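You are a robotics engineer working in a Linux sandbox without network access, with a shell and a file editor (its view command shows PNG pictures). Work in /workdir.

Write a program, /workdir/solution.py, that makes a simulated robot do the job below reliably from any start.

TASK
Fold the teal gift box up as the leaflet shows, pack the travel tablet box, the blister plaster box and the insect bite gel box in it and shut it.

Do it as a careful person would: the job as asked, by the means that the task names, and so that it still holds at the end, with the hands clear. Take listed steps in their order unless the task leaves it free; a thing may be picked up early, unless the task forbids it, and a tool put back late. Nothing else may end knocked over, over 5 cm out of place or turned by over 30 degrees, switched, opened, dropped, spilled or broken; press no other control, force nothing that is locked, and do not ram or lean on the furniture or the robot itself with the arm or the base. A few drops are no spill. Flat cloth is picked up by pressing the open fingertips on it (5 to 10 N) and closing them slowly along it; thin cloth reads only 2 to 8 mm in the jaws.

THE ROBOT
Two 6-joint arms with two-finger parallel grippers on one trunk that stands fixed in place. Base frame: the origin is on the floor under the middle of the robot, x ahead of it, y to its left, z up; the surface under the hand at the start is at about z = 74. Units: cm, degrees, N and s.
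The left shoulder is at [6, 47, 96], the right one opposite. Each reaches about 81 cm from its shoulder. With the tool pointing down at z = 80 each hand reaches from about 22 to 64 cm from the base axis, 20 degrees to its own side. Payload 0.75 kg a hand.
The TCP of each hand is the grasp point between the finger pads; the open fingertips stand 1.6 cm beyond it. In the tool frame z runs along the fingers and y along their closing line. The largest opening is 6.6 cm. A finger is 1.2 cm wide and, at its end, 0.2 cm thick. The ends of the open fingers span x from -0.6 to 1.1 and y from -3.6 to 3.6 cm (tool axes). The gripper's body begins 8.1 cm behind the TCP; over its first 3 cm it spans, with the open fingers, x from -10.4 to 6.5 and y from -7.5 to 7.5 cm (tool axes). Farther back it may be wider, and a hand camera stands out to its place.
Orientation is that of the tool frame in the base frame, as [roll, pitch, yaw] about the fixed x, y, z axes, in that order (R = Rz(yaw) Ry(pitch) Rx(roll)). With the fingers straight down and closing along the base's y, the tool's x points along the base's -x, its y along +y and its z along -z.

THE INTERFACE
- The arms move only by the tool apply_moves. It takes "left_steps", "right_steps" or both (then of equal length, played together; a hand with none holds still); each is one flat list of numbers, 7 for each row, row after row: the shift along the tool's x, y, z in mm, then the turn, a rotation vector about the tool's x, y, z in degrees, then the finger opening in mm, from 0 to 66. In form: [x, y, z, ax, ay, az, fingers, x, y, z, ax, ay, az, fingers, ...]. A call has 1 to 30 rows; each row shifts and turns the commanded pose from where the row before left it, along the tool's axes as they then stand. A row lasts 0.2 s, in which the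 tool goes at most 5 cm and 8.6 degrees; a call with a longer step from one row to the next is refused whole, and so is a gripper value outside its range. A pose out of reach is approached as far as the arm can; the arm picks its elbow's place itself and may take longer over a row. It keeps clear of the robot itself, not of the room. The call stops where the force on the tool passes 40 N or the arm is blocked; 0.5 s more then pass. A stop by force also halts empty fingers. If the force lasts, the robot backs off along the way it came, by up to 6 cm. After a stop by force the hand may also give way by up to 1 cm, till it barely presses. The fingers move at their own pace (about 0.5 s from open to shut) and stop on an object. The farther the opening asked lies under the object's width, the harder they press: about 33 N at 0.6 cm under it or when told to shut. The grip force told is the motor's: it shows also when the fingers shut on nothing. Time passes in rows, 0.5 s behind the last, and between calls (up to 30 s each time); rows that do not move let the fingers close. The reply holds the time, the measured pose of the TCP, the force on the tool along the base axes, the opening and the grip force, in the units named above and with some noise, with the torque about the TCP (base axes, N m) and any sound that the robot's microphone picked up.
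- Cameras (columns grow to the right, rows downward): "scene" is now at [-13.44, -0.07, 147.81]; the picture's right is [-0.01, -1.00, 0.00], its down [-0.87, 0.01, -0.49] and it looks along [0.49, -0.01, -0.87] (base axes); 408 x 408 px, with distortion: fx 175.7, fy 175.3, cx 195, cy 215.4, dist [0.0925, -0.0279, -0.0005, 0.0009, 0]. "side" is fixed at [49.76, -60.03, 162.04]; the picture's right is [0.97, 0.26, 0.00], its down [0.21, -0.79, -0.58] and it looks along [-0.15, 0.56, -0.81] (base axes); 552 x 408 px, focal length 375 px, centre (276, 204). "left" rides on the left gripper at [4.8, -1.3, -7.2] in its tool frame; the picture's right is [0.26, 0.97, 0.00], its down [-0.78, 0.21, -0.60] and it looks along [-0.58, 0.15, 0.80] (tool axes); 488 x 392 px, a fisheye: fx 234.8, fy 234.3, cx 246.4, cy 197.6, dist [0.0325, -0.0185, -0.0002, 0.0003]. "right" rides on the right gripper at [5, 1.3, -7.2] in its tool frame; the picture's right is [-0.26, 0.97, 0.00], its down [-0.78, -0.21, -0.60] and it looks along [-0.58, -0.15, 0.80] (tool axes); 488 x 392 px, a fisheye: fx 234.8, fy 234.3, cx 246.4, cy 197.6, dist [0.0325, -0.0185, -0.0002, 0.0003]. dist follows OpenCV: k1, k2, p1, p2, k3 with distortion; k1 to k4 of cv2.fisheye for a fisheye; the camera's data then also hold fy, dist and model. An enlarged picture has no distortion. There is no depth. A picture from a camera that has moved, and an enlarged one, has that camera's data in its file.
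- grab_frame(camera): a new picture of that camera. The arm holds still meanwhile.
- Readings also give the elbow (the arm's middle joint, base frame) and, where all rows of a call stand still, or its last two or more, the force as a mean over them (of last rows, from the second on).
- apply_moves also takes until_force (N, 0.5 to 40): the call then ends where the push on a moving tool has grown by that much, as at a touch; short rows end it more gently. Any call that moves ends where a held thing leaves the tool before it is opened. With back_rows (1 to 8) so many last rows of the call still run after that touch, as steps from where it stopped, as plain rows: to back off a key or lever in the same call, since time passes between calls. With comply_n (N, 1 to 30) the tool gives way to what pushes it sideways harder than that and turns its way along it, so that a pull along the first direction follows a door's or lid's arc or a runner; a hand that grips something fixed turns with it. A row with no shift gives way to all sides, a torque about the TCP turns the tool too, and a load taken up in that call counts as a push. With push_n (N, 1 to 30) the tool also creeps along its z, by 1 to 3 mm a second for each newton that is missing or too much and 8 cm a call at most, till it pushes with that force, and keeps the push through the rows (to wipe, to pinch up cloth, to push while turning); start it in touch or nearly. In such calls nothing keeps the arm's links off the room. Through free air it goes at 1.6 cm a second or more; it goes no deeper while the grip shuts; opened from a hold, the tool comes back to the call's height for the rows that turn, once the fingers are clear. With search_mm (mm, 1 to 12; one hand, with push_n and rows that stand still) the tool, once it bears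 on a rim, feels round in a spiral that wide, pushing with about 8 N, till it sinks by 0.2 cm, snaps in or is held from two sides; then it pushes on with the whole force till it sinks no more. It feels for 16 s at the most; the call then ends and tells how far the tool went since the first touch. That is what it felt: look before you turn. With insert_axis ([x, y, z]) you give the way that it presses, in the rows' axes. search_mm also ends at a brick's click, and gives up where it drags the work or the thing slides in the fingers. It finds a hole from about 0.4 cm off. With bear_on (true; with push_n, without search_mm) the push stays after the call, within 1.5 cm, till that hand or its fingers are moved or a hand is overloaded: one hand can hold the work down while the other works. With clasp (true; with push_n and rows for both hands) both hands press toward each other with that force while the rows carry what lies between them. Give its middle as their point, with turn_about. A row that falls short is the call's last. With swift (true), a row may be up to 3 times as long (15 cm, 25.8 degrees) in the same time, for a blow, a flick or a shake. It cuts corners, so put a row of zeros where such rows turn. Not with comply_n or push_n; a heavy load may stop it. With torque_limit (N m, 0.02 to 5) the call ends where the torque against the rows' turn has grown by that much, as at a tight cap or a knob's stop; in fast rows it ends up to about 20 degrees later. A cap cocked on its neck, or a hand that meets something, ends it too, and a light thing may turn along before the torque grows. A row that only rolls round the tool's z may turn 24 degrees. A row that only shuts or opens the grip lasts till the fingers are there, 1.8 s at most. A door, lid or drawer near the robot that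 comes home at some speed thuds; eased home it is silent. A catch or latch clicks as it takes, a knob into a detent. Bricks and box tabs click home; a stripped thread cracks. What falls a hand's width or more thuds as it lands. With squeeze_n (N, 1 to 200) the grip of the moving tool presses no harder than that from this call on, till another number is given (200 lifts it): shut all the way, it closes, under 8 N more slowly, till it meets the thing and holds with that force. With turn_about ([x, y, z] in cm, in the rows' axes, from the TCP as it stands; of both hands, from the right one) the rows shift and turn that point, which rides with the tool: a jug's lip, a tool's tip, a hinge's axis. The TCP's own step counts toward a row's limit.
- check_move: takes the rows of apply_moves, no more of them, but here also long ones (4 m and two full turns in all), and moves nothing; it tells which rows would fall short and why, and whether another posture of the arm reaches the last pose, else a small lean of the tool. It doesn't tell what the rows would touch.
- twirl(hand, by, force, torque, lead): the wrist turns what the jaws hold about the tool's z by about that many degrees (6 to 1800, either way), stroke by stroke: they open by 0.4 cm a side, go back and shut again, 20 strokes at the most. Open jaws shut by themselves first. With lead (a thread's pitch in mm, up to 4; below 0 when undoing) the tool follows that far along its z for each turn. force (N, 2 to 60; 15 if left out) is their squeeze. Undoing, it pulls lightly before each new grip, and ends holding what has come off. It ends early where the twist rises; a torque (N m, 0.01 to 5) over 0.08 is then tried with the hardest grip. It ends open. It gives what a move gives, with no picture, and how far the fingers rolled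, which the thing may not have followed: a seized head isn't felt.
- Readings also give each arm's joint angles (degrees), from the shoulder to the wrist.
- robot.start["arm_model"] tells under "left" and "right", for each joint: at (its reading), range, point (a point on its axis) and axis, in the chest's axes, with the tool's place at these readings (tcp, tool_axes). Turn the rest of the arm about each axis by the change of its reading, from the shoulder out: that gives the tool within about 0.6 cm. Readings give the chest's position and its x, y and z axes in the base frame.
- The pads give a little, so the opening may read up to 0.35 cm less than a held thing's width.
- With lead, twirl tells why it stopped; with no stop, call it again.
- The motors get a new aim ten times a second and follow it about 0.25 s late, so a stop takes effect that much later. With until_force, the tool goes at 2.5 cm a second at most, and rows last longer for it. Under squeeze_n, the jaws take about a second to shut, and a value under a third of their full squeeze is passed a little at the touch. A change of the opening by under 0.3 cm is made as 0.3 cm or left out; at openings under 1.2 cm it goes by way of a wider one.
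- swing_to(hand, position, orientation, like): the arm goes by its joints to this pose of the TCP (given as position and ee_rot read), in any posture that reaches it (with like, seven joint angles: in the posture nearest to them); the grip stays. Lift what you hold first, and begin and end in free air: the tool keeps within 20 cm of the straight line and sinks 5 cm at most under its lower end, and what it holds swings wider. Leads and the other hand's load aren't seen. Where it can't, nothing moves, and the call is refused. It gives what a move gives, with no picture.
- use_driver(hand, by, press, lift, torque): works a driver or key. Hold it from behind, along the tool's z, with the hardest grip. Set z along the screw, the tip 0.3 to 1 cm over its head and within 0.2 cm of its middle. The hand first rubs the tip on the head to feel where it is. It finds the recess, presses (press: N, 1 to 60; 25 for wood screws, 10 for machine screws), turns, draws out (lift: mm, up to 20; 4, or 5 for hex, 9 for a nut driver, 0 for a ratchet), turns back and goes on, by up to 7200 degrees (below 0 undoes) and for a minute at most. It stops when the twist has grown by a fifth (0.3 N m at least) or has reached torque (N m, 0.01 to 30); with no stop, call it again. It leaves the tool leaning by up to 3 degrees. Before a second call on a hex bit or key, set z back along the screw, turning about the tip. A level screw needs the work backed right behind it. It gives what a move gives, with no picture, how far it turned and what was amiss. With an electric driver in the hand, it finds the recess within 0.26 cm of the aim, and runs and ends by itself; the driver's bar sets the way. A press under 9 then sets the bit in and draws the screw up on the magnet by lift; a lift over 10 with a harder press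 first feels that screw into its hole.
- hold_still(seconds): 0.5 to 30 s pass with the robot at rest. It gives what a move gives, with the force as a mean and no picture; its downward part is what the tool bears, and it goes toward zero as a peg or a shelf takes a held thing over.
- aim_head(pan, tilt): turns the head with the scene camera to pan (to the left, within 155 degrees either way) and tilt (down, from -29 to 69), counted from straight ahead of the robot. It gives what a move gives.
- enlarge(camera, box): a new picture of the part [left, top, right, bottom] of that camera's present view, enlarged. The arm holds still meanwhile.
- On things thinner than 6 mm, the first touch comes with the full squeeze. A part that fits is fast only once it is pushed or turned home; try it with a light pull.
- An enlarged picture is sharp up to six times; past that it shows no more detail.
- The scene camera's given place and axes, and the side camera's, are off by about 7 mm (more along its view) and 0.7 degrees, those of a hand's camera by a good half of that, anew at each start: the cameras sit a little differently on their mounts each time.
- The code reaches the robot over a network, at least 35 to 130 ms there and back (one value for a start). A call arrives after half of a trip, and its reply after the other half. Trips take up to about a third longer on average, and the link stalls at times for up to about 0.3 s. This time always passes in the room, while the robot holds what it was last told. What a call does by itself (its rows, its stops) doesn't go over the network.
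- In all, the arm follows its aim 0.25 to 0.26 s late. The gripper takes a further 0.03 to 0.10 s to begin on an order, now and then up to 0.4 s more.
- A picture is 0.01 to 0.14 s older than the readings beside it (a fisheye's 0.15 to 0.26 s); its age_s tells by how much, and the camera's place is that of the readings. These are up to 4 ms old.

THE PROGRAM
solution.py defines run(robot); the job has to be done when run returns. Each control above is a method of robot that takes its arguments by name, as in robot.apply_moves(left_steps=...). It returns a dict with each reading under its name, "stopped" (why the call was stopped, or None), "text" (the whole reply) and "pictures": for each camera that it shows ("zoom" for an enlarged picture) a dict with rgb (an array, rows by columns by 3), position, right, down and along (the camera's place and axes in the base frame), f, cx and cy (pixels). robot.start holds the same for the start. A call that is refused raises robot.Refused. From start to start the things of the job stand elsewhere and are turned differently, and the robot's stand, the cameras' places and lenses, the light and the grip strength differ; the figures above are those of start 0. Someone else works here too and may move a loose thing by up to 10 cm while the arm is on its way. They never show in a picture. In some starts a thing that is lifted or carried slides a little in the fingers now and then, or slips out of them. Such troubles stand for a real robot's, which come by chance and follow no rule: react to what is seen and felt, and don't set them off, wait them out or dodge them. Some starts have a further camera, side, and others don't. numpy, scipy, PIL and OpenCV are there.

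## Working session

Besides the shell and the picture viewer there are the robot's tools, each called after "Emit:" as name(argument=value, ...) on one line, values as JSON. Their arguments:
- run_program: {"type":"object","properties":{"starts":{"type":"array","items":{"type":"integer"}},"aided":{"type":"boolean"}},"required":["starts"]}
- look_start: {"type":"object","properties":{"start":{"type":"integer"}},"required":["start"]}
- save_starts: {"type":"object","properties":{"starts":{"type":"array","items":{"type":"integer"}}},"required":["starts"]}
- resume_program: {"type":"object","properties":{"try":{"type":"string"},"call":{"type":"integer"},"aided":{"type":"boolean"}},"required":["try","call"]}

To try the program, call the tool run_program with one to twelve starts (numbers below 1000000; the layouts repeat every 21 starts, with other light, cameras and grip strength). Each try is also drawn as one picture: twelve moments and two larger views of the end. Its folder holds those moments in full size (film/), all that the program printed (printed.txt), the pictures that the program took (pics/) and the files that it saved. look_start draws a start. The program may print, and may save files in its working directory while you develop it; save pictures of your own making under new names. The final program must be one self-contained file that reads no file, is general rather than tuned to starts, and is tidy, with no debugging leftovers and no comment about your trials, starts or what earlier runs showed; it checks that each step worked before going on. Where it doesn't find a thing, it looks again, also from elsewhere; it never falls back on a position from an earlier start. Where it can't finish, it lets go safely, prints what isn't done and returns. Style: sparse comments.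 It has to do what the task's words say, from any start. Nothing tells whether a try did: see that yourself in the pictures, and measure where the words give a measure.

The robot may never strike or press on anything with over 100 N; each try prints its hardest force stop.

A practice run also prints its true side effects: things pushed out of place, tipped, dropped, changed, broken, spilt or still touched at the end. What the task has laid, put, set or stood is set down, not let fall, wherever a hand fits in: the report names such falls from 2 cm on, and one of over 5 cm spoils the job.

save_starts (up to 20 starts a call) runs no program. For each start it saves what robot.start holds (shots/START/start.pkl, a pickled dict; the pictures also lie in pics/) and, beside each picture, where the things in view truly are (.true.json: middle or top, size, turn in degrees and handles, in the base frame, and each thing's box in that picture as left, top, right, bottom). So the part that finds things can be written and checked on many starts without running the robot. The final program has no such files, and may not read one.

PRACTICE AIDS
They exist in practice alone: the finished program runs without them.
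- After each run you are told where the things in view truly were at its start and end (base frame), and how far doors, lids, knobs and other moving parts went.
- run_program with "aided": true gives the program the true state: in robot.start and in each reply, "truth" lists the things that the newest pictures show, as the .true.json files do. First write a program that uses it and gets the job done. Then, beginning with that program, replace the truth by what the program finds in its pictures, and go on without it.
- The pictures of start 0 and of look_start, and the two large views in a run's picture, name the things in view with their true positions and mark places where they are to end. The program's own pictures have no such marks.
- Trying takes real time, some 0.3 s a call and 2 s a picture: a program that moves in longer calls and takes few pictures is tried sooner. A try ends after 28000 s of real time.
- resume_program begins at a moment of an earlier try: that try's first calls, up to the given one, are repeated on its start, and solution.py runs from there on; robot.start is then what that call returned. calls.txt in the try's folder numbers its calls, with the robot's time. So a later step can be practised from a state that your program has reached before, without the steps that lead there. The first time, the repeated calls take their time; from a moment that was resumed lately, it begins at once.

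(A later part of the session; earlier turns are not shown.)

Emit:
run_program(starts=[6310,6301,6303,6305,6308,6311,6313,6315,6318,6320,6331,6338])

```text
start 6310: the program ran to its end; ended at 1199 s after 587 calls; force stops 0; side effects: none; picture: runs/106_start6310/film.png
truly, at the start (base frame, cm): teal gift box middle [48.0, -17.0, 74.1], turned -4.0 degrees; travel tablet box middle [30.6, 6.5, 74.9], turned -72.0 degrees; teal gift box inside top [48.0, -16.9, 74.3], turned -4.0 degrees; blister plaster box middle [54.9, 25.5, 74.8], turned -36.0 degrees; insect bite gel box middle [42.1, -48.4, 75.0], turned -82.0 degrees; teal gift box left lid wing middle [39.3, 3.5, 74.1], turned to 0.0 degrees (shut 90.0, open 0.0); teal gift box left back ear middle [37.7, -6.3, 74.1], turned to 0.0 degrees (shut 90.0, open 0.0); teal gift box lid middle [49.3, 2.5, 74.1], turned to 0.0 degrees (shut 90.0, open 0.0); teal gift box left front ear middle [36.3, -26.5, 74.1], turned to -0.0 degrees (shut 90.0, open 0.0); teal gift box lid flap middle [49.9, 11.6, 74.1], turned to 0.0 degrees (shut 90.0, open 0.0); teal gift box front wall middle [47.3, -27.1, 74.1], turned to -0.0 degrees (shut 90.0, open 0.0); teal gift box wall top middle [47.1, -29.8, 74.1], turned to -0.0 degrees (shut 90.0, open 0.0); teal gift box left side middle [37.0, -16.3, 74.1], turned to 0.0 degrees (shut 90.0, open 0.0); teal gift box inner wall middle [47.0, -32.5, 74.1], turned to 0.0 degrees (shut 90.0, open 0.0); teal gift box back wall middle [48.7, -7.0, 74.1], turned to -0.0 degrees (shut 90.0, open 0.0); teal gift box right front ear middle [58.3, -28.0, 74.1], turned to -0.0 degrees (shut 90.0, open 0.0)
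truly, at the end (base frame, cm): teal gift box middle [42.4, -3.0, 74.1], turned 4.0 degrees; travel tablet box middle [37.4, -3.2, 75.2], turned -87.0 degrees; teal gift box inside top [42.4, -2.8, 74.3], turned 4.0 degrees; blister plaster box middle [46.7, -2.3, 75.1], turned -85.0 degrees; insect bite gel box middle [42.1, -2.6, 75.3], turned 94.0 degrees; teal gift box wall top middle [42.9, -10.3, 78.9], turned to 91.3 degrees (shut 90.0, open 0.0); teal gift box left front ear middle [37.2, -10.7, 76.6], turned to 89.6 degrees (shut 90.0, open 0.0); teal gift box front wall middle [43.0, -10.7, 76.6], turned to 89.4 degrees (shut 90.0, open 0.0); teal gift box inner wall middle [42.9, -9.9, 76.6], turned to 87.9 degrees (shut 90.0, open 0.0); teal gift box lid flap middle [42.9, -9.5, 77.0], turned to 86.9 degrees (shut 90.0, open 0.0); teal gift box right front ear middle [48.6, -9.9, 76.5], turned to 89.6 degrees (shut 90.0, open 0.0); teal gift box back wall middle [41.8, 4.8, 76.6], turned to 87.4 degrees (shut 90.0, open 0.0); teal gift box left back ear middle [35.9, 3.9, 76.6], turned to 89.4 degrees (shut 90.0, open 0.0); teal gift box right back ear middle [47.7, 4.8, 76.5], turned to 89.5 degrees (shut 90.0, open 0.0); teal gift box left side middle [33.7, -3.6, 76.6], turned to 89.3 degrees (shut 90.0, open 0.0)
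truly, parts that move: teal gift box left lid wing turns from 90 (shut) to 0 (open) degrees: 0 at the start, 0 to 172 on the way, 94.1 at the end; teal gift box left back ear turns from 90 (shut) to 0 (open) degrees: 0 at the start, -36.1 to 163.1 on the way, 89.4 at the end; teal gift box lid turns from 90 (shut) to 0 (open) degrees: 0 at the start, -2.2 to 92.7 on the way, 92.7 at the end; teal gift box left front ear turns from 90 (shut) to 0 (open) degrees: -0 at the start, -36.2 to 169.4 on the way, 89.6 at the end; teal gift box lid flap turns from 90 (shut) to 0 (open) degrees: 0 at the start, -25.4 to 105.9 on the way, 86.9 at the end; teal gift box front wall turns from 90 (shut) to 0 (open) degrees: -0 at the start, -0.1 to 90.5 on the way, 89.4 at the end; teal gift box wall top turns from 90 (shut) to 0 (open) degrees: -0 at the start, -0 to 98.4 on the way, 91.3 at the end; teal gift box left side turns from 90 (shut) to 0 (open) degrees: 0 at the start, 0 to 149.1 on the way, 89.3 at the end
Trouble in moving the blister plaster box aside: the blister plaster box is not in the jaws
The gift box is folded, packed and shut.

start 6301: the program ran to its end; ended at 1125 s after 565 calls; force stops 0; side effects: none; picture: runs/106_start6301/film.png
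truly, at the start (base frame, cm): teal gift box middle [42.4, 13.4, 74.1], turned 159.0 degrees; travel tablet box middle [35.6, 54.2, 74.9], turned 132.0 degrees; teal gift box inside top [42.3, 13.2, 74.3], turned 159.0 degrees; blister plaster box middle [57.5, 41.5, 74.8], turned 110.0 degrees; insect bite gel box middle [49.1, -30.9, 75.0], turned -4.0 degrees; teal gift box right lid wing middle [25.8, -1.5, 74.1], turned to 0.0 degrees (shut 90.0, open 0.0); teal gift box lid middle [35.3, -4.9, 74.1], turned to -0.0 degrees (shut 90.0, open 0.0); teal gift box right back ear middle [28.5, 8.1, 74.1], turned to 0.0 degrees (shut 90.0, open 0.0); teal gift box back wall middle [38.7, 4.0, 74.1], turned to -0.0 degrees (shut 90.0, open 0.0); teal gift box lid flap middle [32.0, -13.4, 74.1], turned to 0.0 degrees (shut 90.0, open 0.0); teal gift box right front ear middle [35.8, 26.9, 74.1], turned to -0.0 degrees (shut 90.0, open 0.0); teal gift box right side middle [32.1, 17.4, 74.1], turned to 0.0 degrees (shut 90.0, open 0.0); teal gift box left lid wing middle [44.5, -8.8, 74.1], turned to 0.0 degrees (shut 90.0, open 0.0); teal gift box front wall middle [46.1, 22.8, 74.1], turned to -0.0 degrees (shut 90.0, open 0.0); teal gift box wall top middle [47.1, 25.3, 74.1], turned to -0.0 degrees (shut 90.0, open 0.0); teal gift box inner wall middle [48.1, 27.8, 74.1], turned to 0.0 degrees (shut 90.0, open 0.0)
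truly, at the end (base frame, cm): teal gift box middle [41.4, 4.2, 74.1], turned 180.0 degrees; travel tablet box middle [36.7, 3.0, 75.2], turned 90.0 degrees; teal gift box inside top [41.4, 4.0, 74.3], turned 180.0 degrees; blister plaster box middle [45.9, 3.7, 75.1], turned 90.0 degrees; insect bite gel box middle [41.3, 4.3, 75.3], turned 89.0 degrees; camomile tea box middle [42.5, -74.5, 84.0], turned -90.0 degrees; camomile tea box middle [49.8, -74.5, 84.0], turned -90.0 degrees; teal gift box wall top middle [41.4, 11.6, 79.0], turned to 89.6 degrees (shut 90.0, open 0.0); teal gift box right front ear middle [35.7, 11.6, 76.6], turned to 89.6 degrees (shut 90.0, open 0.0); teal gift box front wall middle [41.4, 11.9, 76.6], turned to 89.4 degrees (shut 90.0, open 0.0); teal gift box inner wall middle [41.4, 11.2, 76.6], turned to 89.5 degrees (shut 90.0, open 0.0); teal gift box lid flap middle [41.4, 10.7, 77.0], turned to 86.9 degrees (shut 90.0, open 0.0); teal gift box left front ear middle [47.1, 11.5, 76.5], turned to 89.6 degrees (shut 90.0, open 0.0); teal gift box back wall middle [41.4, -3.6, 76.6], turned to 87.4 degrees (shut 90.0, open 0.0); teal gift box right back ear middle [35.4, -3.1, 76.6], turned to 89.4 degrees (shut 90.0, open 0.0); teal gift box lid middle [41.4, 3.5, 78.9], turned to 92.7 degrees (shut 90.0, open 0.0)
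truly, parts that move: teal gift box right lid wing turns from 90 (shut) to 0 (open) degrees: 0 at the start, 0 to 172 on the way, 93.5 at the end; teal gift box lid turns from 90 (shut) to 0 (open) degrees: -0 at the start, -10 to 92.7 on the way, 92.7 at the end; teal gift box right back ear turns from 90 (shut) to 0 (open) degrees: 0 at the start, -32.9 to 161.7 on the way, 89.4 at the end; teal gift box back wall turns from 90 (shut) to 0 (open) degrees: -0 at the start, -0 to 90.6 on the way, 87.4 at the end; teal gift box lid flap turns from 90 (shut) to 0 (open) degrees: 0 at the start, -27.2 to 103.2 on the way, 86.9 at the end; teal gift box right front ear turns from 90 (shut) to 0 (open) degrees: -0 at the start, -33 to 168.3 on the way, 89.6 at the end; teal gift box right side turns from 90 (shut) to 0 (open) degrees: 0 at the start, 0 to 148.4 on the way, 89.2 at the end; teal gift box left lid wing turns from 90 (shut) to 0 (open) degrees: 0 at the start, -0.7 to 172 on the way, 94 at the end
The gift box is folded, packed and shut.

start 6303: the program ran to its end; ended at 1135 s after 534 calls; force stops 0; side effects: none; picture: runs/106_start6303/film.png
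truly, at the start (base frame, cm): teal gift box middle [49.6, 5.2, 74.1], turned 169.0 degrees; travel tablet box middle [47.6, 35.7, 74.9], turned 79.0 degrees; teal gift box inside top [49.5, 5.0, 74.3], turned 169.0 degrees; blister plaster box middle [66.0, 35.6, 74.8], turned -155.0 degrees; insect bite gel box middle [61.5, -34.4, 75.0], turned -118.0 degrees; teal gift box right lid wing middle [35.9, -12.4, 74.1], turned to 0.0 degrees (shut 90.0, open 0.0); teal gift box right back ear middle [36.8, -2.5, 74.1], turned to 0.0 degrees (shut 90.0, open 0.0); teal gift box lid middle [45.8, -14.1, 74.1], turned to 0.0 degrees (shut 90.0, open 0.0); teal gift box lid flap middle [44.0, -23.0, 74.1], turned to 0.0 degrees (shut 90.0, open 0.0); teal gift box back wall middle [47.6, -4.7, 74.1], turned to -0.0 degrees (shut 90.0, open 0.0); teal gift box right side middle [38.7, 7.3, 74.1], turned to 0.0 degrees (shut 90.0, open 0.0); teal gift box right front ear middle [40.7, 17.4, 74.1], turned to -0.0 degrees (shut 90.0, open 0.0); teal gift box inner wall middle [52.6, 20.4, 74.1], turned to 0.0 degrees (shut 90.0, open 0.0); teal gift box left lid wing middle [55.6, -16.3, 74.1], turned to 0.0 degrees (shut 90.0, open 0.0); teal gift box wall top middle [52.0, 17.8, 74.1], turned to -0.0 degrees (shut 90.0, open 0.0); teal gift box front wall middle [51.5, 15.1, 74.1], turned to -0.0 degrees (shut 90.0, open 0.0)
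truly, at the end (base frame, cm): teal gift box middle [42.4, 3.2, 74.1], turned 179.0 degrees; travel tablet box middle [37.1, 1.5, 75.2], turned 86.0 degrees; teal gift box inside top [42.4, 3.1, 74.3], turned 179.0 degrees; blister plaster box middle [46.6, 2.6, 75.1], turned 87.0 degrees; insect bite gel box middle [42.0, 3.2, 75.3], turned -92.0 degrees; teal gift box wall top middle [42.6, 10.6, 78.9], turned to 91.1 degrees (shut 90.0, open 0.0); teal gift box right front ear middle [36.8, 10.7, 76.6], turned to 89.6 degrees (shut 90.0, open 0.0); teal gift box front wall middle [42.6, 10.9, 76.6], turned to 89.4 degrees (shut 90.0, open 0.0); teal gift box inner wall middle [42.6, 10.2, 76.6], turned to 88.0 degrees (shut 90.0, open 0.0); teal gift box lid flap middle [42.5, 9.8, 77.0], turned to 86.8 degrees (shut 90.0, open 0.0); zinc capsule box middle [46.9, -79.1, 111.0], turned -90.0 degrees; camomile tea box middle [47.5, -79.5, 84.0], turned -90.0 degrees; teal gift box left front ear middle [48.2, 10.4, 76.5], turned to 89.6 degrees (shut 90.0, open 0.0); camomile tea box middle [54.8, -79.5, 84.0], turned -90.0 degrees; teal gift box back wall middle [42.2, -4.5, 76.6], turned to 87.4 degrees (shut 90.0, open 0.0); teal gift box right back ear middle [36.2, -4.0, 76.6], turned to 89.4 degrees (shut 90.0, open 0.0)
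truly, parts that move: teal gift box right lid wing turns from 90 (shut) to 0 (open) degrees: 0 at the start, 0 to 172 on the way, 94.1 at the end; teal gift box right back ear turns from 90 (shut) to 0 (open) degrees: 0 at the start, -30.4 to 163.7 on the way, 89.4 at the end; teal gift box lid turns from 90 (shut) to 0 (open) degrees: 0 at the start, -9.7 to 92.7 on the way, 92.7 at the end; teal gift box lid flap turns from 90 (shut) to 0 (open) degrees: 0 at the start, -26.8 to 104.8 on the way, 86.8 at the end; teal gift box back wall turns from 90 (shut) to 0 (open) degrees: -0 at the start, -0 to 90.6 on the way, 87.4 at the end; teal gift box right side turns from 90 (shut) to 0 (open) degrees: 0 at the start, 0 to 147.7 on the way, 89.3 at the end; teal gift box right front ear turns from 90 (shut) to 0 (open) degrees: -0 at the start, -30.5 to 171.7 on the way, 89.6 at the end; teal gift box inner wall turns from 90 (shut) to 0 (open) degrees: 0 at the start, 0 to 109 on the way, 88 at the end
The gift box is folded, packed and shut.

start 6305: the program ran to its end; ended at 1114 s after 548 calls; force stops 0; side effects: none; picture: runs/106_start6305/film.png
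truly, at the start (base frame, cm): teal gift box middle [38.8, 5.7, 74.1], turned -174.0 degrees; travel tablet box middle [44.7, 31.7, 74.9], turned 88.0 degrees; teal gift box inside top [38.8, 5.5, 74.3], turned -174.0 degrees; blister plaster box middle [60.3, 36.1, 74.8], turned 69.0 degrees; insect bite gel box middle [46.9, -33.7, 75.0], turned -110.0 degrees; teal gift box inner wall middle [37.3, 21.1, 74.1], turned to 0.0 degrees (shut 90.0, open 0.0); teal gift box wall top middle [37.5, 18.4, 74.1], turned to -0.0 degrees (shut 90.0, open 0.0); teal gift box front wall middle [37.8, 15.7, 74.1], turned to -0.0 degrees (shut 90.0, open 0.0); teal gift box left front ear middle [48.8, 16.9, 74.1], turned to -0.0 degrees (shut 90.0, open 0.0); teal gift box right lid wing middle [30.7, -15.1, 74.1], turned to 0.0 degrees (shut 90.0, open 0.0); teal gift box right back ear middle [28.8, -5.4, 74.1], turned to 0.0 degrees (shut 90.0, open 0.0); teal gift box lid middle [40.7, -13.9, 74.1], turned to 0.0 degrees (shut 90.0, open 0.0); teal gift box back wall middle [39.8, -4.4, 74.1], turned to -0.0 degrees (shut 90.0, open 0.0); teal gift box right front ear middle [26.8, 14.8, 74.1], turned to -0.0 degrees (shut 90.0, open 0.0); teal gift box lid flap middle [41.6, -22.9, 74.1], turned to 0.0 degrees (shut 90.0, open 0.0); teal gift box right side middle [27.8, 4.6, 74.1], turned to 0.0 degrees (shut 90.0, open 0.0)
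truly, at the end (base frame, cm): teal gift box middle [40.4, 3.0, 74.1], turned 179.0 degrees; travel tablet box middle [35.8, 1.2, 75.2], turned 87.0 degrees; teal gift box inside top [40.4, 2.8, 74.3], turned 179.0 degrees; blister plaster box middle [45.3, 2.3, 75.1], turned -91.0 degrees; insect bite gel box middle [40.7, 2.7, 75.3], turned -91.0 degrees; teal gift box wall top middle [40.5, 10.3, 78.9], turned to 91.7 degrees (shut 90.0, open 0.0); teal gift box right front ear middle [34.8, 10.4, 76.5], turned to 89.6 degrees (shut 90.0, open 0.0); teal gift box front wall middle [40.5, 10.7, 76.6], turned to 89.4 degrees (shut 90.0, open 0.0); teal gift box inner wall middle [40.5, 9.9, 76.6], turned to 87.5 degrees (shut 90.0, open 0.0); teal gift box lid flap middle [40.5, 9.5, 76.9], turned to 86.8 degrees (shut 90.0, open 0.0); teal gift box left front ear middle [46.2, 10.2, 76.5], turned to 89.6 degrees (shut 90.0, open 0.0); teal gift box back wall middle [40.3, -4.8, 76.6], turned to 87.4 degrees (shut 90.0, open 0.0); teal gift box right back ear middle [34.3, -4.3, 76.5], turned to 89.4 degrees (shut 90.0, open 0.0); camomile tea box middle [42.5, -84.5, 84.0], turned -90.0 degrees; teal gift box lid middle [40.4, 2.3, 78.9], turned to 92.8 degrees (shut 90.0, open 0.0); teal gift box right side middle [31.7, 3.1, 76.6], turned to 90.5 degrees (shut 90.0, open 0.0)
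truly, parts that move: teal gift box inner wall turns from 90 (shut) to 0 (open) degrees: 0 at the start, 0 to 111.3 on the way, 87.5 at the end; teal gift box wall top turns from 90 (shut) to 0 (open) degrees: -0 at the start, -0.4 to 97.5 on the way, 91.7 at the end; teal gift box front wall turns from 90 (shut) to 0 (open) degrees: -0 at the start, -0.1 to 90.5 on the way, 89.4 at the end; teal gift box left front ear turns from 90 (shut) to 0 (open) degrees: -0 at the start, -70 to 165.4 on the way, 89.6 at the end; teal gift box right lid wing turns from 90 (shut) to 0 (open) degrees: 0 at the start, 0 to 172 on the way, 94.9 at the end; teal gift box right back ear turns from 90 (shut) to 0 (open) degrees: 0 at the start, -71 to 172 on the way, 89.4 at the end; teal gift box lid turns from 90 (shut) to 0 (open) degrees: 0 at the start, -3.6 to 92.8 on the way, 92.8 at the end; teal gift box back wall turns from 90 (shut) to 0 (open) degrees: -0 at the start, -0 to 90.6 on the way, 87.4 at the end
The gift box is folded, packed and shut.

start 6308: the program ran to its end; ended at 1157 s after 573 calls; force stops 0; side effects: none; picture: runs/106_start6308/film.png
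truly, at the start (base frame, cm): teal gift box middle [41.1, 15.3, 74.1], turned -174.0 degrees; travel tablet box middle [52.0, 39.9, 74.9], turned 135.0 degrees; teal gift box inside top [41.1, 15.1, 74.3], turned -174.0 degrees; blister plaster box middle [45.3, 52.2, 74.8], turned -141.0 degrees; insect bite gel box middle [39.3, -27.1, 75.0], turned -64.0 degrees; teal gift box right lid wing middle [33.2, -5.6, 74.1], turned to 0.0 degrees (shut 90.0, open 0.0); teal gift box right back ear middle [31.2, 4.2, 74.1], turned to 0.0 degrees (shut 90.0, open 0.0); teal gift box inner wall middle [39.5, 30.7, 74.1], turned to 0.0 degrees (shut 90.0, open 0.0); teal gift box wall top middle [39.8, 28.0, 74.1], turned to -0.0 degrees (shut 90.0, open 0.0); teal gift box front wall middle [40.1, 25.3, 74.1], turned to -0.0 degrees (shut 90.0, open 0.0); teal gift box right front ear middle [29.1, 24.3, 74.1], turned to -0.0 degrees (shut 90.0, open 0.0); teal gift box lid middle [43.2, -4.2, 74.1], turned to 0.0 degrees (shut 90.0, open 0.0); teal gift box back wall middle [42.2, 5.3, 74.1], turned to -0.0 degrees (shut 90.0, open 0.0); teal gift box right side middle [30.1, 14.1, 74.1], turned to 0.0 degrees (shut 90.0, open 0.0); teal gift box lid flap middle [44.1, -13.3, 74.1], turned to 0.0 degrees (shut 90.0, open 0.0); teal gift box left front ear middle [51.1, 26.6, 74.1], turned to -0.0 degrees (shut 90.0, open 0.0)
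truly, at the end (base frame, cm): teal gift box middle [41.5, 3.4, 74.1], turned 178.0 degrees; travel tablet box middle [36.5, 2.9, 75.2], turned 86.0 degrees; teal gift box inside top [41.5, 3.2, 74.3], turned 178.0 degrees; blister plaster box middle [46.0, 2.7, 75.1], turned 88.0 degrees; insect bite gel box middle [41.4, 3.0, 75.3], turned -93.0 degrees; camomile tea box middle [42.5, -74.5, 84.0], turned -90.0 degrees; camomile tea box middle [49.8, -74.5, 84.0], turned -90.0 degrees; teal gift box wall top middle [41.8, 10.7, 78.9], turned to 90.9 degrees (shut 90.0, open 0.0); teal gift box right front ear middle [36.1, 10.9, 76.6], turned to 89.6 degrees (shut 90.0, open 0.0); teal gift box front wall middle [41.8, 11.1, 76.6], turned to 89.4 degrees (shut 90.0, open 0.0); teal gift box inner wall middle [41.8, 10.4, 76.6], turned to 88.3 degrees (shut 90.0, open 0.0); teal gift box lid flap middle [41.8, 9.9, 77.0], turned to 86.9 degrees (shut 90.0, open 0.0); teal gift box left front ear middle [47.6, 10.5, 76.6], turned to 89.6 degrees (shut 90.0, open 0.0); teal gift box back wall middle [41.3, -4.4, 76.6], turned to 87.4 degrees (shut 90.0, open 0.0); teal gift box right back ear middle [35.3, -3.7, 76.5], turned to 89.4 degrees (shut 90.0, open 0.0); teal gift box right side middle [32.9, 3.7, 76.6], turned to 90.0 degrees (shut 90.0, open 0.0)
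truly, parts that move: teal gift box right lid wing turns from 90 (shut) to 0 (open) degrees: 0 at the start, 0 to 172 on the way, 94.3 at the end; teal gift box right back ear turns from 90 (shut) to 0 (open) degrees: 0 at the start, -63.1 to 171.1 on the way, 89.4 at the end; teal gift box inner wall turns from 90 (shut) to 0 (open) degrees: 0 at the start, -0.1 to 110.4 on the way, 88.3 at the end; teal gift box wall top turns from 90 (shut) to 0 (open) degrees: -0 at the start, -0 to 97.6 on the way, 90.9 at the end; teal gift box front wall turns from 90 (shut) to 0 (open) degrees: -0 at the start, -0.1 to 90.5 on the way, 89.4 at the end; teal gift box right front ear turns from 90 (shut) to 0 (open) degrees: -0 at the start, -63.2 to 162.8 on the way, 89.6 at the end; teal gift box lid turns from 90 (shut) to 0 (open) degrees: 0 at the start, -7.4 to 92.7 on the way, 92.7 at the end; teal gift box back wall turns from 90 (shut) to 0 (open) degrees: -0 at the start, -0 to 90.6 on the way, 87.4 at the end
The gift box is folded, packed and shut.

start 6311: the program ran to its end; ended at 1168 s after 589 calls; force stops 0; side effects: none; picture: runs/106_start6311/film.png
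truly, at the start (base frame, cm): teal gift box middle [44.7, 2.2, 74.1], turned 150.0 degrees; travel tablet box middle [41.5, 29.5, 74.9], turned -120.0 degrees; teal gift box inside top [44.6, 2.1, 74.3], turned 150.0 degrees; blister plaster box middle [56.2, 25.4, 74.8], turned 54.0 degrees; insect bite gel box middle [48.9, -33.2, 75.0], turned 56.0 degrees; teal gift box lid middle [34.9, -14.8, 74.1], turned to -0.0 degrees (shut 90.0, open 0.0); teal gift box right lid wing middle [26.0, -10.1, 74.1], turned to 0.0 degrees (shut 90.0, open 0.0); teal gift box right front ear middle [40.2, 16.6, 74.1], turned to -0.0 degrees (shut 90.0, open 0.0); teal gift box right side middle [35.1, 7.7, 74.1], turned to 0.0 degrees (shut 90.0, open 0.0); teal gift box lid flap middle [30.4, -22.7, 74.1], turned to 0.0 degrees (shut 90.0, open 0.0); teal gift box back wall middle [39.7, -6.5, 74.1], turned to -0.0 degrees (shut 90.0, open 0.0); teal gift box left lid wing middle [43.4, -20.1, 74.1], turned to 0.0 degrees (shut 90.0, open 0.0); teal gift box right back ear middle [30.1, -1.0, 74.1], turned to 0.0 degrees (shut 90.0, open 0.0); teal gift box left back ear middle [49.3, -12.0, 74.1], turned to 0.0 degrees (shut 90.0, open 0.0); teal gift box front wall middle [49.7, 11.0, 74.1], turned to -0.0 degrees (shut 90.0, open 0.0); teal gift box wall top middle [51.1, 13.3, 74.1], turned to -0.0 degrees (shut 90.0, open 0.0)
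truly, at the end (base frame, cm): teal gift box middle [41.7, 3.4, 74.1], turned 177.0 degrees; travel tablet box middle [36.4, 3.1, 75.2], turned 84.0 degrees; teal gift box inside top [41.7, 3.2, 74.3], turned 177.0 degrees; blister plaster box middle [45.9, 2.9, 75.1], turned -93.0 degrees; insect bite gel box middle [41.2, 3.7, 75.3], turned 87.0 degrees; face cream pot middle [47.7, 76.7, 110.9], turned -81.0 degrees; teal gift box wall top middle [42.0, 10.7, 78.9], turned to 91.6 degrees (shut 90.0, open 0.0); teal gift box front wall middle [42.1, 11.1, 76.6], turned to 89.4 degrees (shut 90.0, open 0.0); teal gift box inner wall middle [42.0, 10.4, 76.6], turned to 88.2 degrees (shut 90.0, open 0.0); teal gift box lid flap middle [42.0, 9.9, 76.9], turned to 86.1 degrees (shut 90.0, open 0.0); teal gift box left front ear middle [47.7, 10.5, 76.5], turned to 89.6 degrees (shut 90.0, open 0.0); teal gift box back wall middle [41.3, -4.4, 76.6], turned to 87.4 degrees (shut 90.0, open 0.0); teal gift box right back ear middle [35.4, -3.7, 76.5], turned to 89.4 degrees (shut 90.0, open 0.0); teal gift box right side middle [33.1, 3.8, 76.6], turned to 90.5 degrees (shut 90.0, open 0.0); teal gift box lid middle [41.7, 2.7, 78.9], turned to 92.9 degrees (shut 90.0, open 0.0)
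truly, parts that move: teal gift box lid turns from 90 (shut) to 0 (open) degrees: -0 at the start, -11.6 to 92.9 on the way, 92.9 at the end; teal gift box right lid wing turns from 90 (shut) to 0 (open) degrees: 0 at the start, 0 to 172 on the way, 94 at the end; teal gift box right front ear turns from 90 (shut) to 0 (open) degrees: -0 at the start, -73.5 to 163.5 on the way, 89.6 at the end; teal gift box right side turns from 90 (shut) to 0 (open) degrees: 0 at the start, 0 to 159.4 on the way, 90.5 at the end; teal gift box lid flap turns from 90 (shut) to 0 (open) degrees: 0 at the start, -22.1 to 105 on the way, 86.1 at the end; teal gift box back wall turns from 90 (shut) to 0 (open) degrees: -0 at the start, -0 to 90.6 on the way, 87.4 at the end; teal gift box left lid wing turns from 90 (shut) to 0 (open) degrees: 0 at the start, -0.2 to 172 on the way, 94.4 at the end; teal gift box right back ear turns from 90 (shut) to 0 (open) degrees: 0 at the start, -73.4 to 172 on the way, 89.4 at the end
The gift box is folded, packed and shut.

start 6313: the program ran to its end; ended at 1185 s after 571 calls; force stops 0; side effects: none; picture: runs/106_start6313/film.png
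truly, at the start (base frame, cm): teal gift box middle [37.7, 20.9, 74.1], turned 162.0 degrees; travel tablet box middle [40.9, 53.3, 74.9], turned -116.0 degrees; teal gift box inside top [37.7, 20.8, 74.3], turned 162.0 degrees; blister plaster box middle [54.4, 43.7, 74.8], turned -75.0 degrees; insect bite gel box middle [42.6, -26.7, 75.0], turned -46.0 degrees; teal gift box lid middle [31.7, 2.2, 74.1], turned to -0.0 degrees (shut 90.0, open 0.0); teal gift box left lid wing middle [41.2, -1.1, 74.1], turned to 0.0 degrees (shut 90.0, open 0.0); teal gift box inner wall middle [42.4, 35.7, 74.1], turned to -0.0 degrees (shut 90.0, open 0.0); teal gift box lid flap middle [29.0, -6.4, 74.1], turned to 0.0 degrees (shut 90.0, open 0.0); teal gift box right front ear middle [30.3, 34.1, 74.1], turned to -0.0 degrees (shut 90.0, open 0.0); teal gift box wall top middle [41.6, 33.1, 74.1], turned to -0.0 degrees (shut 90.0, open 0.0); teal gift box back wall middle [34.7, 11.3, 74.1], turned to -0.0 degrees (shut 90.0, open 0.0); teal gift box front wall middle [40.8, 30.5, 74.1], turned to -0.0 degrees (shut 90.0, open 0.0); teal gift box left back ear middle [45.2, 8.0, 74.1], turned to 0.0 degrees (shut 90.0, open 0.0); teal gift box right lid wing middle [22.1, 5.0, 74.1], turned to 0.0 degrees (shut 90.0, open 0.0); teal gift box right back ear middle [24.1, 14.8, 74.1], turned to 0.0 degrees (shut 90.0, open 0.0)
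truly, at the end (base frame, cm): teal gift box middle [41.0, 2.8, 74.1], turned 178.0 degrees; travel tablet box middle [36.1, 2.3, 75.2], turned 86.0 degrees; teal gift box inside top [41.0, 2.6, 74.3], turned 178.0 degrees; blister plaster box middle [45.6, 2.0, 75.1], turned -92.0 degrees; insect bite gel box middle [40.7, 2.5, 75.3], turned 88.0 degrees; camomile tea box middle [42.5, -74.5, 84.0], turned -90.0 degrees; camomile tea box middle [49.8, -74.5, 84.0], turned -90.0 degrees; teal gift box wall top middle [41.3, 10.1, 79.0], turned to 90.3 degrees (shut 90.0, open 0.0); teal gift box right front ear middle [35.5, 10.3, 76.6], turned to 89.6 degrees (shut 90.0, open 0.0); teal gift box front wall middle [41.3, 10.5, 76.6], turned to 89.4 degrees (shut 90.0, open 0.0); teal gift box inner wall middle [41.2, 9.7, 76.6], turned to 88.9 degrees (shut 90.0, open 0.0); teal gift box lid flap middle [41.2, 9.3, 77.0], turned to 86.9 degrees (shut 90.0, open 0.0); teal gift box left front ear middle [47.0, 9.9, 76.5], turned to 89.6 degrees (shut 90.0, open 0.0); teal gift box back wall middle [40.8, -5.0, 76.6], turned to 87.4 degrees (shut 90.0, open 0.0); teal gift box right back ear middle [34.8, -4.4, 76.6], turned to 89.4 degrees (shut 90.0, open 0.0)
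truly, parts that move: teal gift box lid turns from 90 (shut) to 0 (open) degrees: -0 at the start, -3.9 to 92.7 on the way, 92.7 at the end; teal gift box left lid wing turns from 90 (shut) to 0 (open) degrees: 0 at the start, -0.2 to 172 on the way, 94.3 at the end; teal gift box inner wall turns from 90 (shut) to 0 (open) degrees: -0 at the start, -0.1 to 110.3 on the way, 88.9 at the end; teal gift box lid flap turns from 90 (shut) to 0 (open) degrees: 0 at the start, -26.8 to 104.5 on the way, 86.9 at the end; teal gift box right front ear turns from 90 (shut) to 0 (open) degrees: -0 at the start, -32.2 to 169.4 on the way, 89.6 at the end; teal gift box wall top turns from 90 (shut) to 0 (open) degrees: -0 at the start, -0 to 97.6 on the way, 90.3 at the end; teal gift box back wall turns from 90 (shut) to 0 (open) degrees: -0 at the start, -0 to 90.6 on the way, 87.4 at the end; teal gift box front wall turns from 90 (shut) to 0 (open) degrees: -0 at the start, -0.1 to 90.5 on the way, 89.4 at the end
Trouble in packing the blister plaster box: the blister plaster box is not in the jaws
The gift box is folded, packed and shut.

start 6315: the program ran to its end; ended at 1202 s after 637 calls; force stops 0; side effects: none; picture: runs/106_start6315/film.png
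truly, at the start (base frame, cm): teal gift box middle [47.9, -13.2, 74.1], turned -163.0 degrees; travel tablet box middle [33.3, 10.5, 74.9], turned 92.0 degrees; teal gift box inside top [48.0, -13.4, 74.3], turned -163.0 degrees; blister plaster box middle [44.5, 22.5, 74.8], turned -127.0 degrees; insect bite gel box middle [44.5, -48.8, 75.0], turned -83.0 degrees; teal gift box inner wall middle [43.3, 1.6, 74.1], turned to 0.0 degrees (shut 90.0, open 0.0); teal gift box wall top middle [44.1, -1.0, 74.1], turned to -0.0 degrees (shut 90.0, open 0.0); teal gift box right front ear middle [34.3, -6.8, 74.1], turned to -0.0 degrees (shut 90.0, open 0.0); teal gift box front wall middle [44.9, -3.6, 74.1], turned to -0.0 degrees (shut 90.0, open 0.0); teal gift box right side middle [37.4, -16.5, 74.1], turned to 0.0 degrees (shut 90.0, open 0.0); teal gift box right back ear middle [40.4, -26.1, 74.1], turned to 0.0 degrees (shut 90.0, open 0.0); teal gift box back wall middle [50.9, -22.9, 74.1], turned to -0.0 degrees (shut 90.0, open 0.0); teal gift box right lid wing middle [44.3, -35.3, 74.1], turned to 0.0 degrees (shut 90.0, open 0.0); teal gift box left front ear middle [55.4, -0.2, 74.1], turned to -0.0 degrees (shut 90.0, open 0.0); teal gift box lid middle [53.8, -32.0, 74.1], turned to 0.0 degrees (shut 90.0, open 0.0); teal gift box left side middle [58.5, -10.0, 74.1], turned to 0.0 degrees (shut 90.0, open 0.0)
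truly, at the end (base frame, cm): teal gift box middle [42.3, 2.7, 74.1], turned 176.0 degrees; travel tablet box middle [37.8, 2.0, 75.2], turned 86.0 degrees; teal gift box inside top [42.3, 2.5, 74.3], turned 176.0 degrees; blister plaster box middle [46.7, 1.9, 75.1], turned 85.0 degrees; insect bite gel box middle [38.1, -56.1, 75.0], turned 0.0 degrees; teal gift box lid flap middle [40.6, -22.1, 85.2], turned to 50.8 degrees (shut 90.0, open 0.0); teal gift box right lid wing middle [33.0, -14.3, 81.6], turned to 94.6 degrees (shut 90.0, open 0.0); teal gift box lid middle [41.0, -15.4, 79.9], turned to -0.2 degrees (shut 90.0, open 0.0); teal gift box wall top middle [42.8, 10.0, 78.9], turned to 91.6 degrees (shut 90.0, open 0.0); teal gift box left lid wing middle [49.1, -15.4, 81.6], turned to 94.8 degrees (shut 90.0, open 0.0); teal gift box right front ear middle [37.2, 10.4, 76.5], turned to 89.6 degrees (shut 90.0, open 0.0); teal gift box front wall middle [42.8, 10.4, 76.6], turned to 89.4 degrees (shut 90.0, open 0.0); teal gift box inner wall middle [42.8, 9.6, 76.6], turned to 87.5 degrees (shut 90.0, open 0.0); teal gift box left front ear middle [48.5, 9.6, 76.6], turned to 89.6 degrees (shut 90.0, open 0.0); teal gift box right side middle [33.7, 3.3, 76.6], turned to 91.5 degrees (shut 90.0, open 0.0); teal gift box back wall middle [41.6, -7.1, 75.3], turned to 28.6 degrees (shut 90.0, open 0.0)
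truly, parts that move: teal gift box inner wall turns from 90 (shut) to 0 (open) degrees: 0 at the start, -0.1 to 108.5 on the way, 87.5 at the end; teal gift box wall top turns from 90 (shut) to 0 (open) degrees: -0 at the start, -0 to 97.8 on the way, 91.6 at the end; teal gift box right front ear turns from 90 (shut) to 0 (open) degrees: -0 at the start, -76.1 to 165.2 on the way, 89.6 at the end; teal gift box front wall turns from 90 (shut) to 0 (open) degrees: -0 at the start, -0.1 to 90.6 on the way, 89.4 at the end; teal gift box right side turns from 90 (shut) to 0 (open) degrees: 0 at the start, 0 to 160.2 on the way, 91.5 at the end; teal gift box right back ear turns from 90 (shut) to 0 (open) degrees: 0 at the start, -75 to 169.4 on the way, 90 at the end; teal gift box back wall turns from 90 (shut) to 0 (open) degrees: -0 at the start, -0 to 78 on the way, 28.6 at the end; teal gift box right lid wing turns from 90 (shut) to 0 (open) degrees: 0 at the start, 0 to 172 on the way, 94.6 at the end
Trouble in packing the insect bite gel box: the insect bite gel box is not in the jaws
Gave up at: packing the insect bite gel box. Not done: packing the cartons, shutting the lid.

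start 6318: the program ran to its end; ended at 1127 s after 561 calls; force stops 0; side effects: none; picture: runs/106_start6318/film.png
truly, at the start (base frame, cm): teal gift box middle [48.9, 2.5, 74.1], turned 162.0 degrees; travel tablet box middle [44.8, 34.1, 74.9], turned 46.0 degrees; teal gift box inside top [48.8, 2.3, 74.3], turned 162.0 degrees; blister plaster box middle [40.8, 21.6, 74.8], turned 18.0 degrees; insect bite gel box middle [52.7, -42.9, 75.0], turned -141.0 degrees; teal gift box right front ear middle [41.6, 15.7, 74.1], turned to -0.0 degrees (shut 90.0, open 0.0); teal gift box right lid wing middle [33.1, -13.3, 74.1], turned to 0.0 degrees (shut 90.0, open 0.0); teal gift box right back ear middle [35.3, -3.6, 74.1], turned to 0.0 degrees (shut 90.0, open 0.0); teal gift box lid middle [42.7, -16.2, 74.1], turned to 0.0 degrees (shut 90.0, open 0.0); teal gift box inner wall middle [53.7, 17.2, 74.1], turned to 0.0 degrees (shut 90.0, open 0.0); teal gift box back wall middle [45.7, -7.1, 74.1], turned to -0.0 degrees (shut 90.0, open 0.0); teal gift box wall top middle [52.9, 14.6, 74.1], turned to -0.0 degrees (shut 90.0, open 0.0); teal gift box front wall middle [52.0, 12.0, 74.1], turned to -0.0 degrees (shut 90.0, open 0.0); teal gift box lid flap middle [39.9, -24.8, 74.1], turned to 0.0 degrees (shut 90.0, open 0.0); teal gift box right side middle [38.4, 5.9, 74.1], turned to 0.0 degrees (shut 90.0, open 0.0); teal gift box left lid wing middle [52.2, -19.6, 74.1], turned to 0.0 degrees (shut 90.0, open 0.0)
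truly, at the end (base frame, cm): teal gift box middle [42.3, 3.1, 74.1], turned 178.0 degrees; travel tablet box middle [37.7, 2.8, 75.2], turned -93.0 degrees; teal gift box inside top [42.3, 2.9, 74.3], turned 178.0 degrees; blister plaster box middle [47.0, 2.6, 75.1], turned -91.0 degrees; insect bite gel box middle [42.4, 3.0, 75.3], turned -92.0 degrees; teal gift box wall top middle [42.5, 10.5, 78.9], turned to 90.9 degrees (shut 90.0, open 0.0); face cream pot middle [47.7, 76.7, 110.9], turned -81.0 degrees; teal gift box right front ear middle [36.7, 10.6, 76.6], turned to 89.6 degrees (shut 90.0, open 0.0); teal gift box front wall middle [42.5, 10.8, 76.6], turned to 89.4 degrees (shut 90.0, open 0.0); teal gift box inner wall middle [42.5, 10.1, 76.6], turned to 88.3 degrees (shut 90.0, open 0.0); teal gift box lid flap middle [42.5, 9.6, 77.0], turned to 86.9 degrees (shut 90.0, open 0.0); teal gift box left front ear middle [48.2, 10.3, 76.5], turned to 89.6 degrees (shut 90.0, open 0.0); teal gift box back wall middle [42.1, -4.7, 76.6], turned to 87.4 degrees (shut 90.0, open 0.0); teal gift box right back ear middle [36.1, -4.1, 76.6], turned to 89.4 degrees (shut 90.0, open 0.0); teal gift box right side middle [33.6, 3.3, 76.6], turned to 89.3 degrees (shut 90.0, open 0.0); teal gift box lid middle [42.3, 2.4, 78.9], turned to 92.7 degrees (shut 90.0, open 0.0)
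truly, parts that move: teal gift box right front ear turns from 90 (shut) to 0 (open) degrees: -0 at the start, -45.3 to 166.3 on the way, 89.6 at the end; teal gift box right lid wing turns from 90 (shut) to 0 (open) degrees: 0 at the start, -0.2 to 172 on the way, 94.2 at the end; teal gift box right back ear turns from 90 (shut) to 0 (open) degrees: 0 at the start, -45.3 to 167.4 on the way, 89.4 at the end; teal gift box lid turns from 90 (shut) to 0 (open) degrees: 0 at the start, -10.1 to 92.7 on the way, 92.7 at the end; teal gift box inner wall turns from 90 (shut) to 0 (open) degrees: 0 at the start, 0 to 108 on the way, 88.3 at the end; teal gift box back wall turns from 90 (shut) to 0 (open) degrees: -0 at the start, -0 to 90.5 on the way, 87.4 at the end; teal gift box wall top turns from 90 (shut) to 0 (open) degrees: -0 at the start, -0 to 97.7 on the way, 90.9 at the end; teal gift box front wall turns from 90 (shut) to 0 (open) degrees: -0 at the start, -0.1 to 90.5 on the way, 89.4 at the end
Trouble in moving the insect bite gel box aside: the insect bite gel box is not in the jaws
The gift box is folded, packed and shut.

start 6320: the program ran to its end; ended at 1157 s after 586 calls; force stops 0; side effects: none; picture: runs/106_start6320/film.png
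truly, at the start (base frame, cm): teal gift box middle [47.6, -3.1, 74.1], turned 179.0 degrees; travel tablet box middle [42.4, 22.7, 74.9], turned 59.0 degrees; teal gift box inside top [47.6, -3.3, 74.3], turned 179.0 degrees; blister plaster box middle [53.1, 29.0, 74.8], turned -9.0 degrees; insect bite gel box middle [59.3, -40.8, 75.0], turned 72.0 degrees; teal gift box right front ear middle [36.7, 7.3, 74.1], turned to -0.0 degrees (shut 90.0, open 0.0); teal gift box inner wall middle [47.9, 12.4, 74.1], turned to 0.0 degrees (shut 90.0, open 0.0); teal gift box wall top middle [47.8, 9.7, 74.1], turned to -0.0 degrees (shut 90.0, open 0.0); teal gift box front wall middle [47.8, 7.0, 74.1], turned to -0.0 degrees (shut 90.0, open 0.0); teal gift box right side middle [36.6, -2.9, 74.1], turned to 0.0 degrees (shut 90.0, open 0.0); teal gift box right back ear middle [36.4, -13.0, 74.1], turned to 0.0 degrees (shut 90.0, open 0.0); teal gift box left front ear middle [58.8, 7.0, 74.1], turned to -0.0 degrees (shut 90.0, open 0.0); teal gift box right lid wing middle [37.3, -22.9, 74.1], turned to 0.0 degrees (shut 90.0, open 0.0); teal gift box back wall middle [47.5, -13.2, 74.1], turned to -0.0 degrees (shut 90.0, open 0.0); teal gift box lid middle [47.3, -22.7, 74.1], turned to 0.0 degrees (shut 90.0, open 0.0); teal gift box left side middle [58.7, -3.3, 74.1], turned to 0.0 degrees (shut 90.0, open 0.0)
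truly, at the end (base frame, cm): teal gift box middle [43.9, 3.4, 74.1], turned 177.0 degrees; travel tablet box middle [39.1, 3.5, 75.2], turned 86.0 degrees; teal gift box inside top [43.9, 3.2, 74.3], turned 177.0 degrees; blister plaster box middle [48.6, 2.9, 75.1], turned -93.0 degrees; insect bite gel box middle [43.8, 3.4, 75.3], turned 87.0 degrees; face cream pot middle [52.7, 71.7, 110.9], turned -81.0 degrees; teal gift box wall top middle [44.2, 10.7, 79.0], turned to 90.1 degrees (shut 90.0, open 0.0); teal gift box right front ear middle [38.6, 11.0, 76.5], turned to 89.6 degrees (shut 90.0, open 0.0); teal gift box front wall middle [44.3, 11.1, 76.6], turned to 89.4 degrees (shut 90.0, open 0.0); teal gift box inner wall middle [44.2, 10.4, 76.6], turned to 89.1 degrees (shut 90.0, open 0.0); teal gift box lid flap middle [44.2, 9.9, 77.0], turned to 86.9 degrees (shut 90.0, open 0.0); teal gift box left front ear middle [49.9, 10.4, 76.5], turned to 89.6 degrees (shut 90.0, open 0.0); teal gift box right side middle [35.3, 3.8, 76.6], turned to 91.2 degrees (shut 90.0, open 0.0); teal gift box back wall middle [43.5, -4.4, 76.6], turned to 87.4 degrees (shut 90.0, open 0.0); teal gift box right lid wing middle [35.8, 3.4, 77.1], turned to 94.1 degrees (shut 90.0, open 0.0); teal gift box right back ear middle [37.6, -3.6, 76.5], turned to 89.5 degrees (shut 90.0, open 0.0)
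truly, parts that move: teal gift box right front ear turns from 90 (shut) to 0 (open) degrees: -0 at the start, -73.3 to 171.6 on the way, 89.6 at the end; teal gift box inner wall turns from 90 (shut) to 0 (open) degrees: 0 at the start, -0.1 to 109.7 on the way, 89.1 at the end; teal gift box wall top turns from 90 (shut) to 0 (open) degrees: -0 at the start, -0 to 97.5 on the way, 90.1 at the end; teal gift box front wall turns from 90 (shut) to 0 (open) degrees: -0 at the start, -0.1 to 90.5 on the way, 89.4 at the end; teal gift box right side turns from 90 (shut) to 0 (open) degrees: 0 at the start, -0.2 to 159.4 on the way, 91.2 at the end; teal gift box right back ear turns from 90 (shut) to 0 (open) degrees: 0 at the start, -73.3 to 161 on the way, 89.5 at the end; teal gift box left front ear turns from 90 (shut) to 0 (open) degrees: -0 at the start, -70.7 to 162.5 on the way, 89.6 at the end; teal gift box right lid wing turns from 90 (shut) to 0 (open) degrees: 0 at the start, 0 to 172 on the way, 94.1 at the end
Trouble in moving the blister plaster box aside: the blister plaster box is not in the jaws
The gift box is folded, packed and shut.

start 6331: the program ran to its end; ended at 1159 s after 580 calls; force stops 1, the hardest at 40 N; side effects: none; picture: runs/106_start6331/film.png
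truly, at the start (base frame, cm): teal gift box middle [48.0, -17.0, 74.1], turned -4.0 degrees; travel tablet box middle [30.6, 6.5, 74.9], turned -72.0 degrees; teal gift box inside top [48.0, -16.9, 74.3], turned -4.0 degrees; blister plaster box middle [54.8, 25.5, 74.8], turned -36.0 degrees; insect bite gel box middle [42.1, -48.4, 75.0], turned -82.0 degrees; teal gift box front wall middle [47.3, -27.1, 74.1], turned to -0.0 degrees (shut 90.0, open 0.0); teal gift box wall top middle [47.2, -29.8, 74.1], turned to -0.0 degrees (shut 90.0, open 0.0); teal gift box left front ear middle [36.3, -26.5, 74.1], turned to -0.0 degrees (shut 90.0, open 0.0); teal gift box inner wall middle [47.0, -32.5, 74.1], turned to 0.0 degrees (shut 90.0, open 0.0); teal gift box left side middle [37.0, -16.3, 74.1], turned to 0.0 degrees (shut 90.0, open 0.0); teal gift box right front ear middle [58.4, -28.0, 74.1], turned to -0.0 degrees (shut 90.0, open 0.0); teal gift box right side middle [59.1, -17.8, 74.1], turned to 0.0 degrees (shut 90.0, open 0.0); teal gift box back wall middle [48.7, -7.0, 74.1], turned to -0.0 degrees (shut 90.0, open 0.0); teal gift box left back ear middle [37.7, -6.3, 74.1], turned to 0.0 degrees (shut 90.0, open 0.0); teal gift box left lid wing middle [39.3, 3.5, 74.1], turned to 0.0 degrees (shut 90.0, open 0.0); teal gift box right back ear middle [59.7, -7.8, 74.1], turned to 0.0 degrees (shut 90.0, open 0.0)
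truly, at the end (base frame, cm): teal gift box middle [42.2, -3.4, 74.1], turned 2.0 degrees; travel tablet box middle [37.2, -3.3, 75.2], turned -89.0 degrees; teal gift box inside top [42.2, -3.2, 74.3], turned 2.0 degrees; blister plaster box middle [46.6, -2.8, 75.1], turned -87.0 degrees; insect bite gel box middle [41.9, -3.3, 75.3], turned 92.0 degrees; teal gift box wall top middle [42.4, -10.7, 78.9], turned to 91.6 degrees (shut 90.0, open 0.0); teal gift box left front ear middle [36.7, -10.9, 76.5], turned to 89.6 degrees (shut 90.0, open 0.0); teal gift box front wall middle [42.4, -11.1, 76.6], turned to 89.4 degrees (shut 90.0, open 0.0); teal gift box inner wall middle [42.4, -10.4, 76.6], turned to 87.5 degrees (shut 90.0, open 0.0); teal gift box lid flap middle [42.4, -9.9, 77.0], turned to 86.9 degrees (shut 90.0, open 0.0); teal gift box right front ear middle [48.1, -10.6, 76.5], turned to 89.6 degrees (shut 90.0, open 0.0); teal gift box back wall middle [41.9, 4.4, 76.6], turned to 87.4 degrees (shut 90.0, open 0.0); teal gift box left back ear middle [36.0, 3.8, 76.5], turned to 89.5 degrees (shut 90.0, open 0.0)
truly, parts that move: teal gift box front wall turns from 90 (shut) to 0 (open) degrees: -0 at the start, -0.1 to 90.5 on the way, 89.4 at the end; teal gift box wall top turns from 90 (shut) to 0 (open) degrees: -0 at the start, -0.7 to 97.6 on the way, 91.6 at the end; teal gift box left front ear turns from 90 (shut) to 0 (open) degrees: -0 at the start, -72.8 to 163.9 on the way, 89.6 at the end; teal gift box inner wall turns from 90 (shut) to 0 (open) degrees: 0 at the start, -0.1 to 110.1 on the way, 87.5 at the end; teal gift box left side turns from 90 (shut) to 0 (open) degrees: 0 at the start, 0 to 159.3 on the way, 91.3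 at the end; teal gift box right front ear turns from 90 (shut) to 0 (open) degrees: -0 at the start, -69.6 to 165.2 on the way, 89.6 at the end; teal gift box right side turns from 90 (shut) to 0 (open) degrees: 0 at the start, 0 to 158.2 on the way, 91.2 at the end; teal gift box back wall turns from 90 (shut) to 0 (open) degrees: -0 at the start, -0 to 90.5 on the way, 87.4 at the end
Trouble in rolling the front wall into its slots: stopped in row 2 (right hand): the force on the tool passed its limit at 40 N (the readings are from after the stop); the commanded pose is now the measured one
The gift box is folded, packed and shut.

start 6338: the program ran to its end; ended at 1157 s after 548 calls; force stops 0; side effects: none; picture: runs/106_start6338/film.png
truly, at the start (base frame, cm): teal gift box middle [48.2, -14.9, 74.1], turned 10.0 degrees; travel tablet box middle [39.7, 25.9, 74.9], turned 83.0 degrees; teal gift box inside top [48.2, -14.7, 74.3], turned 10.0 degrees; blister plaster box middle [50.1, 24.6, 74.8], turned 20.0 degrees; insect bite gel box middle [57.8, -40.2, 75.0], turned 109.0 degrees; teal gift box left side middle [37.3, -16.7, 74.1], turned to 0.0 degrees (shut 90.0, open 0.0); teal gift box left back ear middle [35.6, -6.9, 74.1], turned to 0.0 degrees (shut 90.0, open 0.0); teal gift box lid flap middle [43.3, 13.4, 74.1], turned to 0.0 degrees (shut 90.0, open 0.0); teal gift box left lid wing middle [34.9, 3.1, 74.1], turned to 0.0 degrees (shut 90.0, open 0.0); teal gift box left front ear middle [39.1, -26.8, 74.1], turned to -0.0 degrees (shut 90.0, open 0.0); teal gift box back wall middle [46.5, -4.9, 74.1], turned to -0.0 degrees (shut 90.0, open 0.0); teal gift box lid middle [44.8, 4.5, 74.1], turned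 to 0.0 degrees (shut 90.0, open 0.0); teal gift box front wall middle [49.9, -24.8, 74.1], turned to -0.0 degrees (shut 90.0, open 0.0); teal gift box wall top middle [50.4, -27.5, 74.1], turned to -0.0 degrees (shut 90.0, open 0.0); teal gift box right lid wing middle [54.7, 6.5, 74.1], turned to 0.0 degrees (shut 90.0, open 0.0); teal gift box inner wall middle [50.8, -30.1, 74.1], turned to 0.0 degrees (shut 90.0, open 0.0)
truly, at the end (base frame, cm): teal gift box middle [41.5, -3.2, 74.1], turned 1.0 degrees; travel tablet box middle [36.5, -3.2, 75.2], turned 92.0 degrees; teal gift box inside top [41.5, -3.1, 74.3], turned 1.0 degrees; blister plaster box middle [46.2, -2.6, 75.1], turned -84.0 degrees; insect bite gel box middle [41.2, -2.6, 75.3], turned -88.0 degrees; face cream pot middle [42.7, 76.7, 110.9], turned -81.0 degrees; teal gift box wall top middle [41.7, -10.6, 79.0], turned to 90.0 degrees (shut 90.0, open 0.0); teal gift box left front ear middle [36.0, -10.7, 76.6], turned to 89.6 degrees (shut 90.0, open 0.0); teal gift box front wall middle [41.7, -10.9, 76.6], turned to 89.4 degrees (shut 90.0, open 0.0); teal gift box inner wall middle [41.7, -10.2, 76.6], turned to 89.1 degrees (shut 90.0, open 0.0); teal gift box lid flap middle [41.7, -9.8, 77.0], turned to 86.9 degrees (shut 90.0, open 0.0); teal gift box back wall middle [41.3, 4.5, 76.6], turned to 87.4 degrees (shut 90.0, open 0.0); teal gift box left back ear middle [35.4, 4.0, 76.6], turned to 89.4 degrees (shut 90.0, open 0.0)
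truly, parts that move: teal gift box left side turns from 90 (shut) to 0 (open) degrees: 0 at the start, 0 to 151.5 on the way, 89.9 at the end; teal gift box left back ear turns from 90 (shut) to 0 (open) degrees: 0 at the start, -46 to 165.7 on the way, 89.4 at the end; teal gift box lid flap turns from 90 (shut) to 0 (open) degrees: 0 at the start, -26.4 to 103.1 on the way, 86.9 at the end; teal gift box left lid wing turns from 90 (shut) to 0 (open) degrees: 0 at the start, 0 to 172 on the way, 94.2 at the end; teal gift box left front ear turns from 90 (shut) to 0 (open) degrees: -0 at the start, -46 to 166.6 on the way, 89.6 at the end; teal gift box back wall turns from 90 (shut) to 0 (open) degrees: -0 at the start, -0 to 90.5 on the way, 87.4 at the end; teal gift box lid turns from 90 (shut) to 0 (open) degrees: 0 at the start, -7.3 to 92.7 on the way, 92.7 at the end; teal gift box front wall turns from 90 (shut) to 0 (open) degrees: -0 at the start, -0.1 to 90.5 on the way, 89.4 at the end
The gift box is folded, packed and shut.
```

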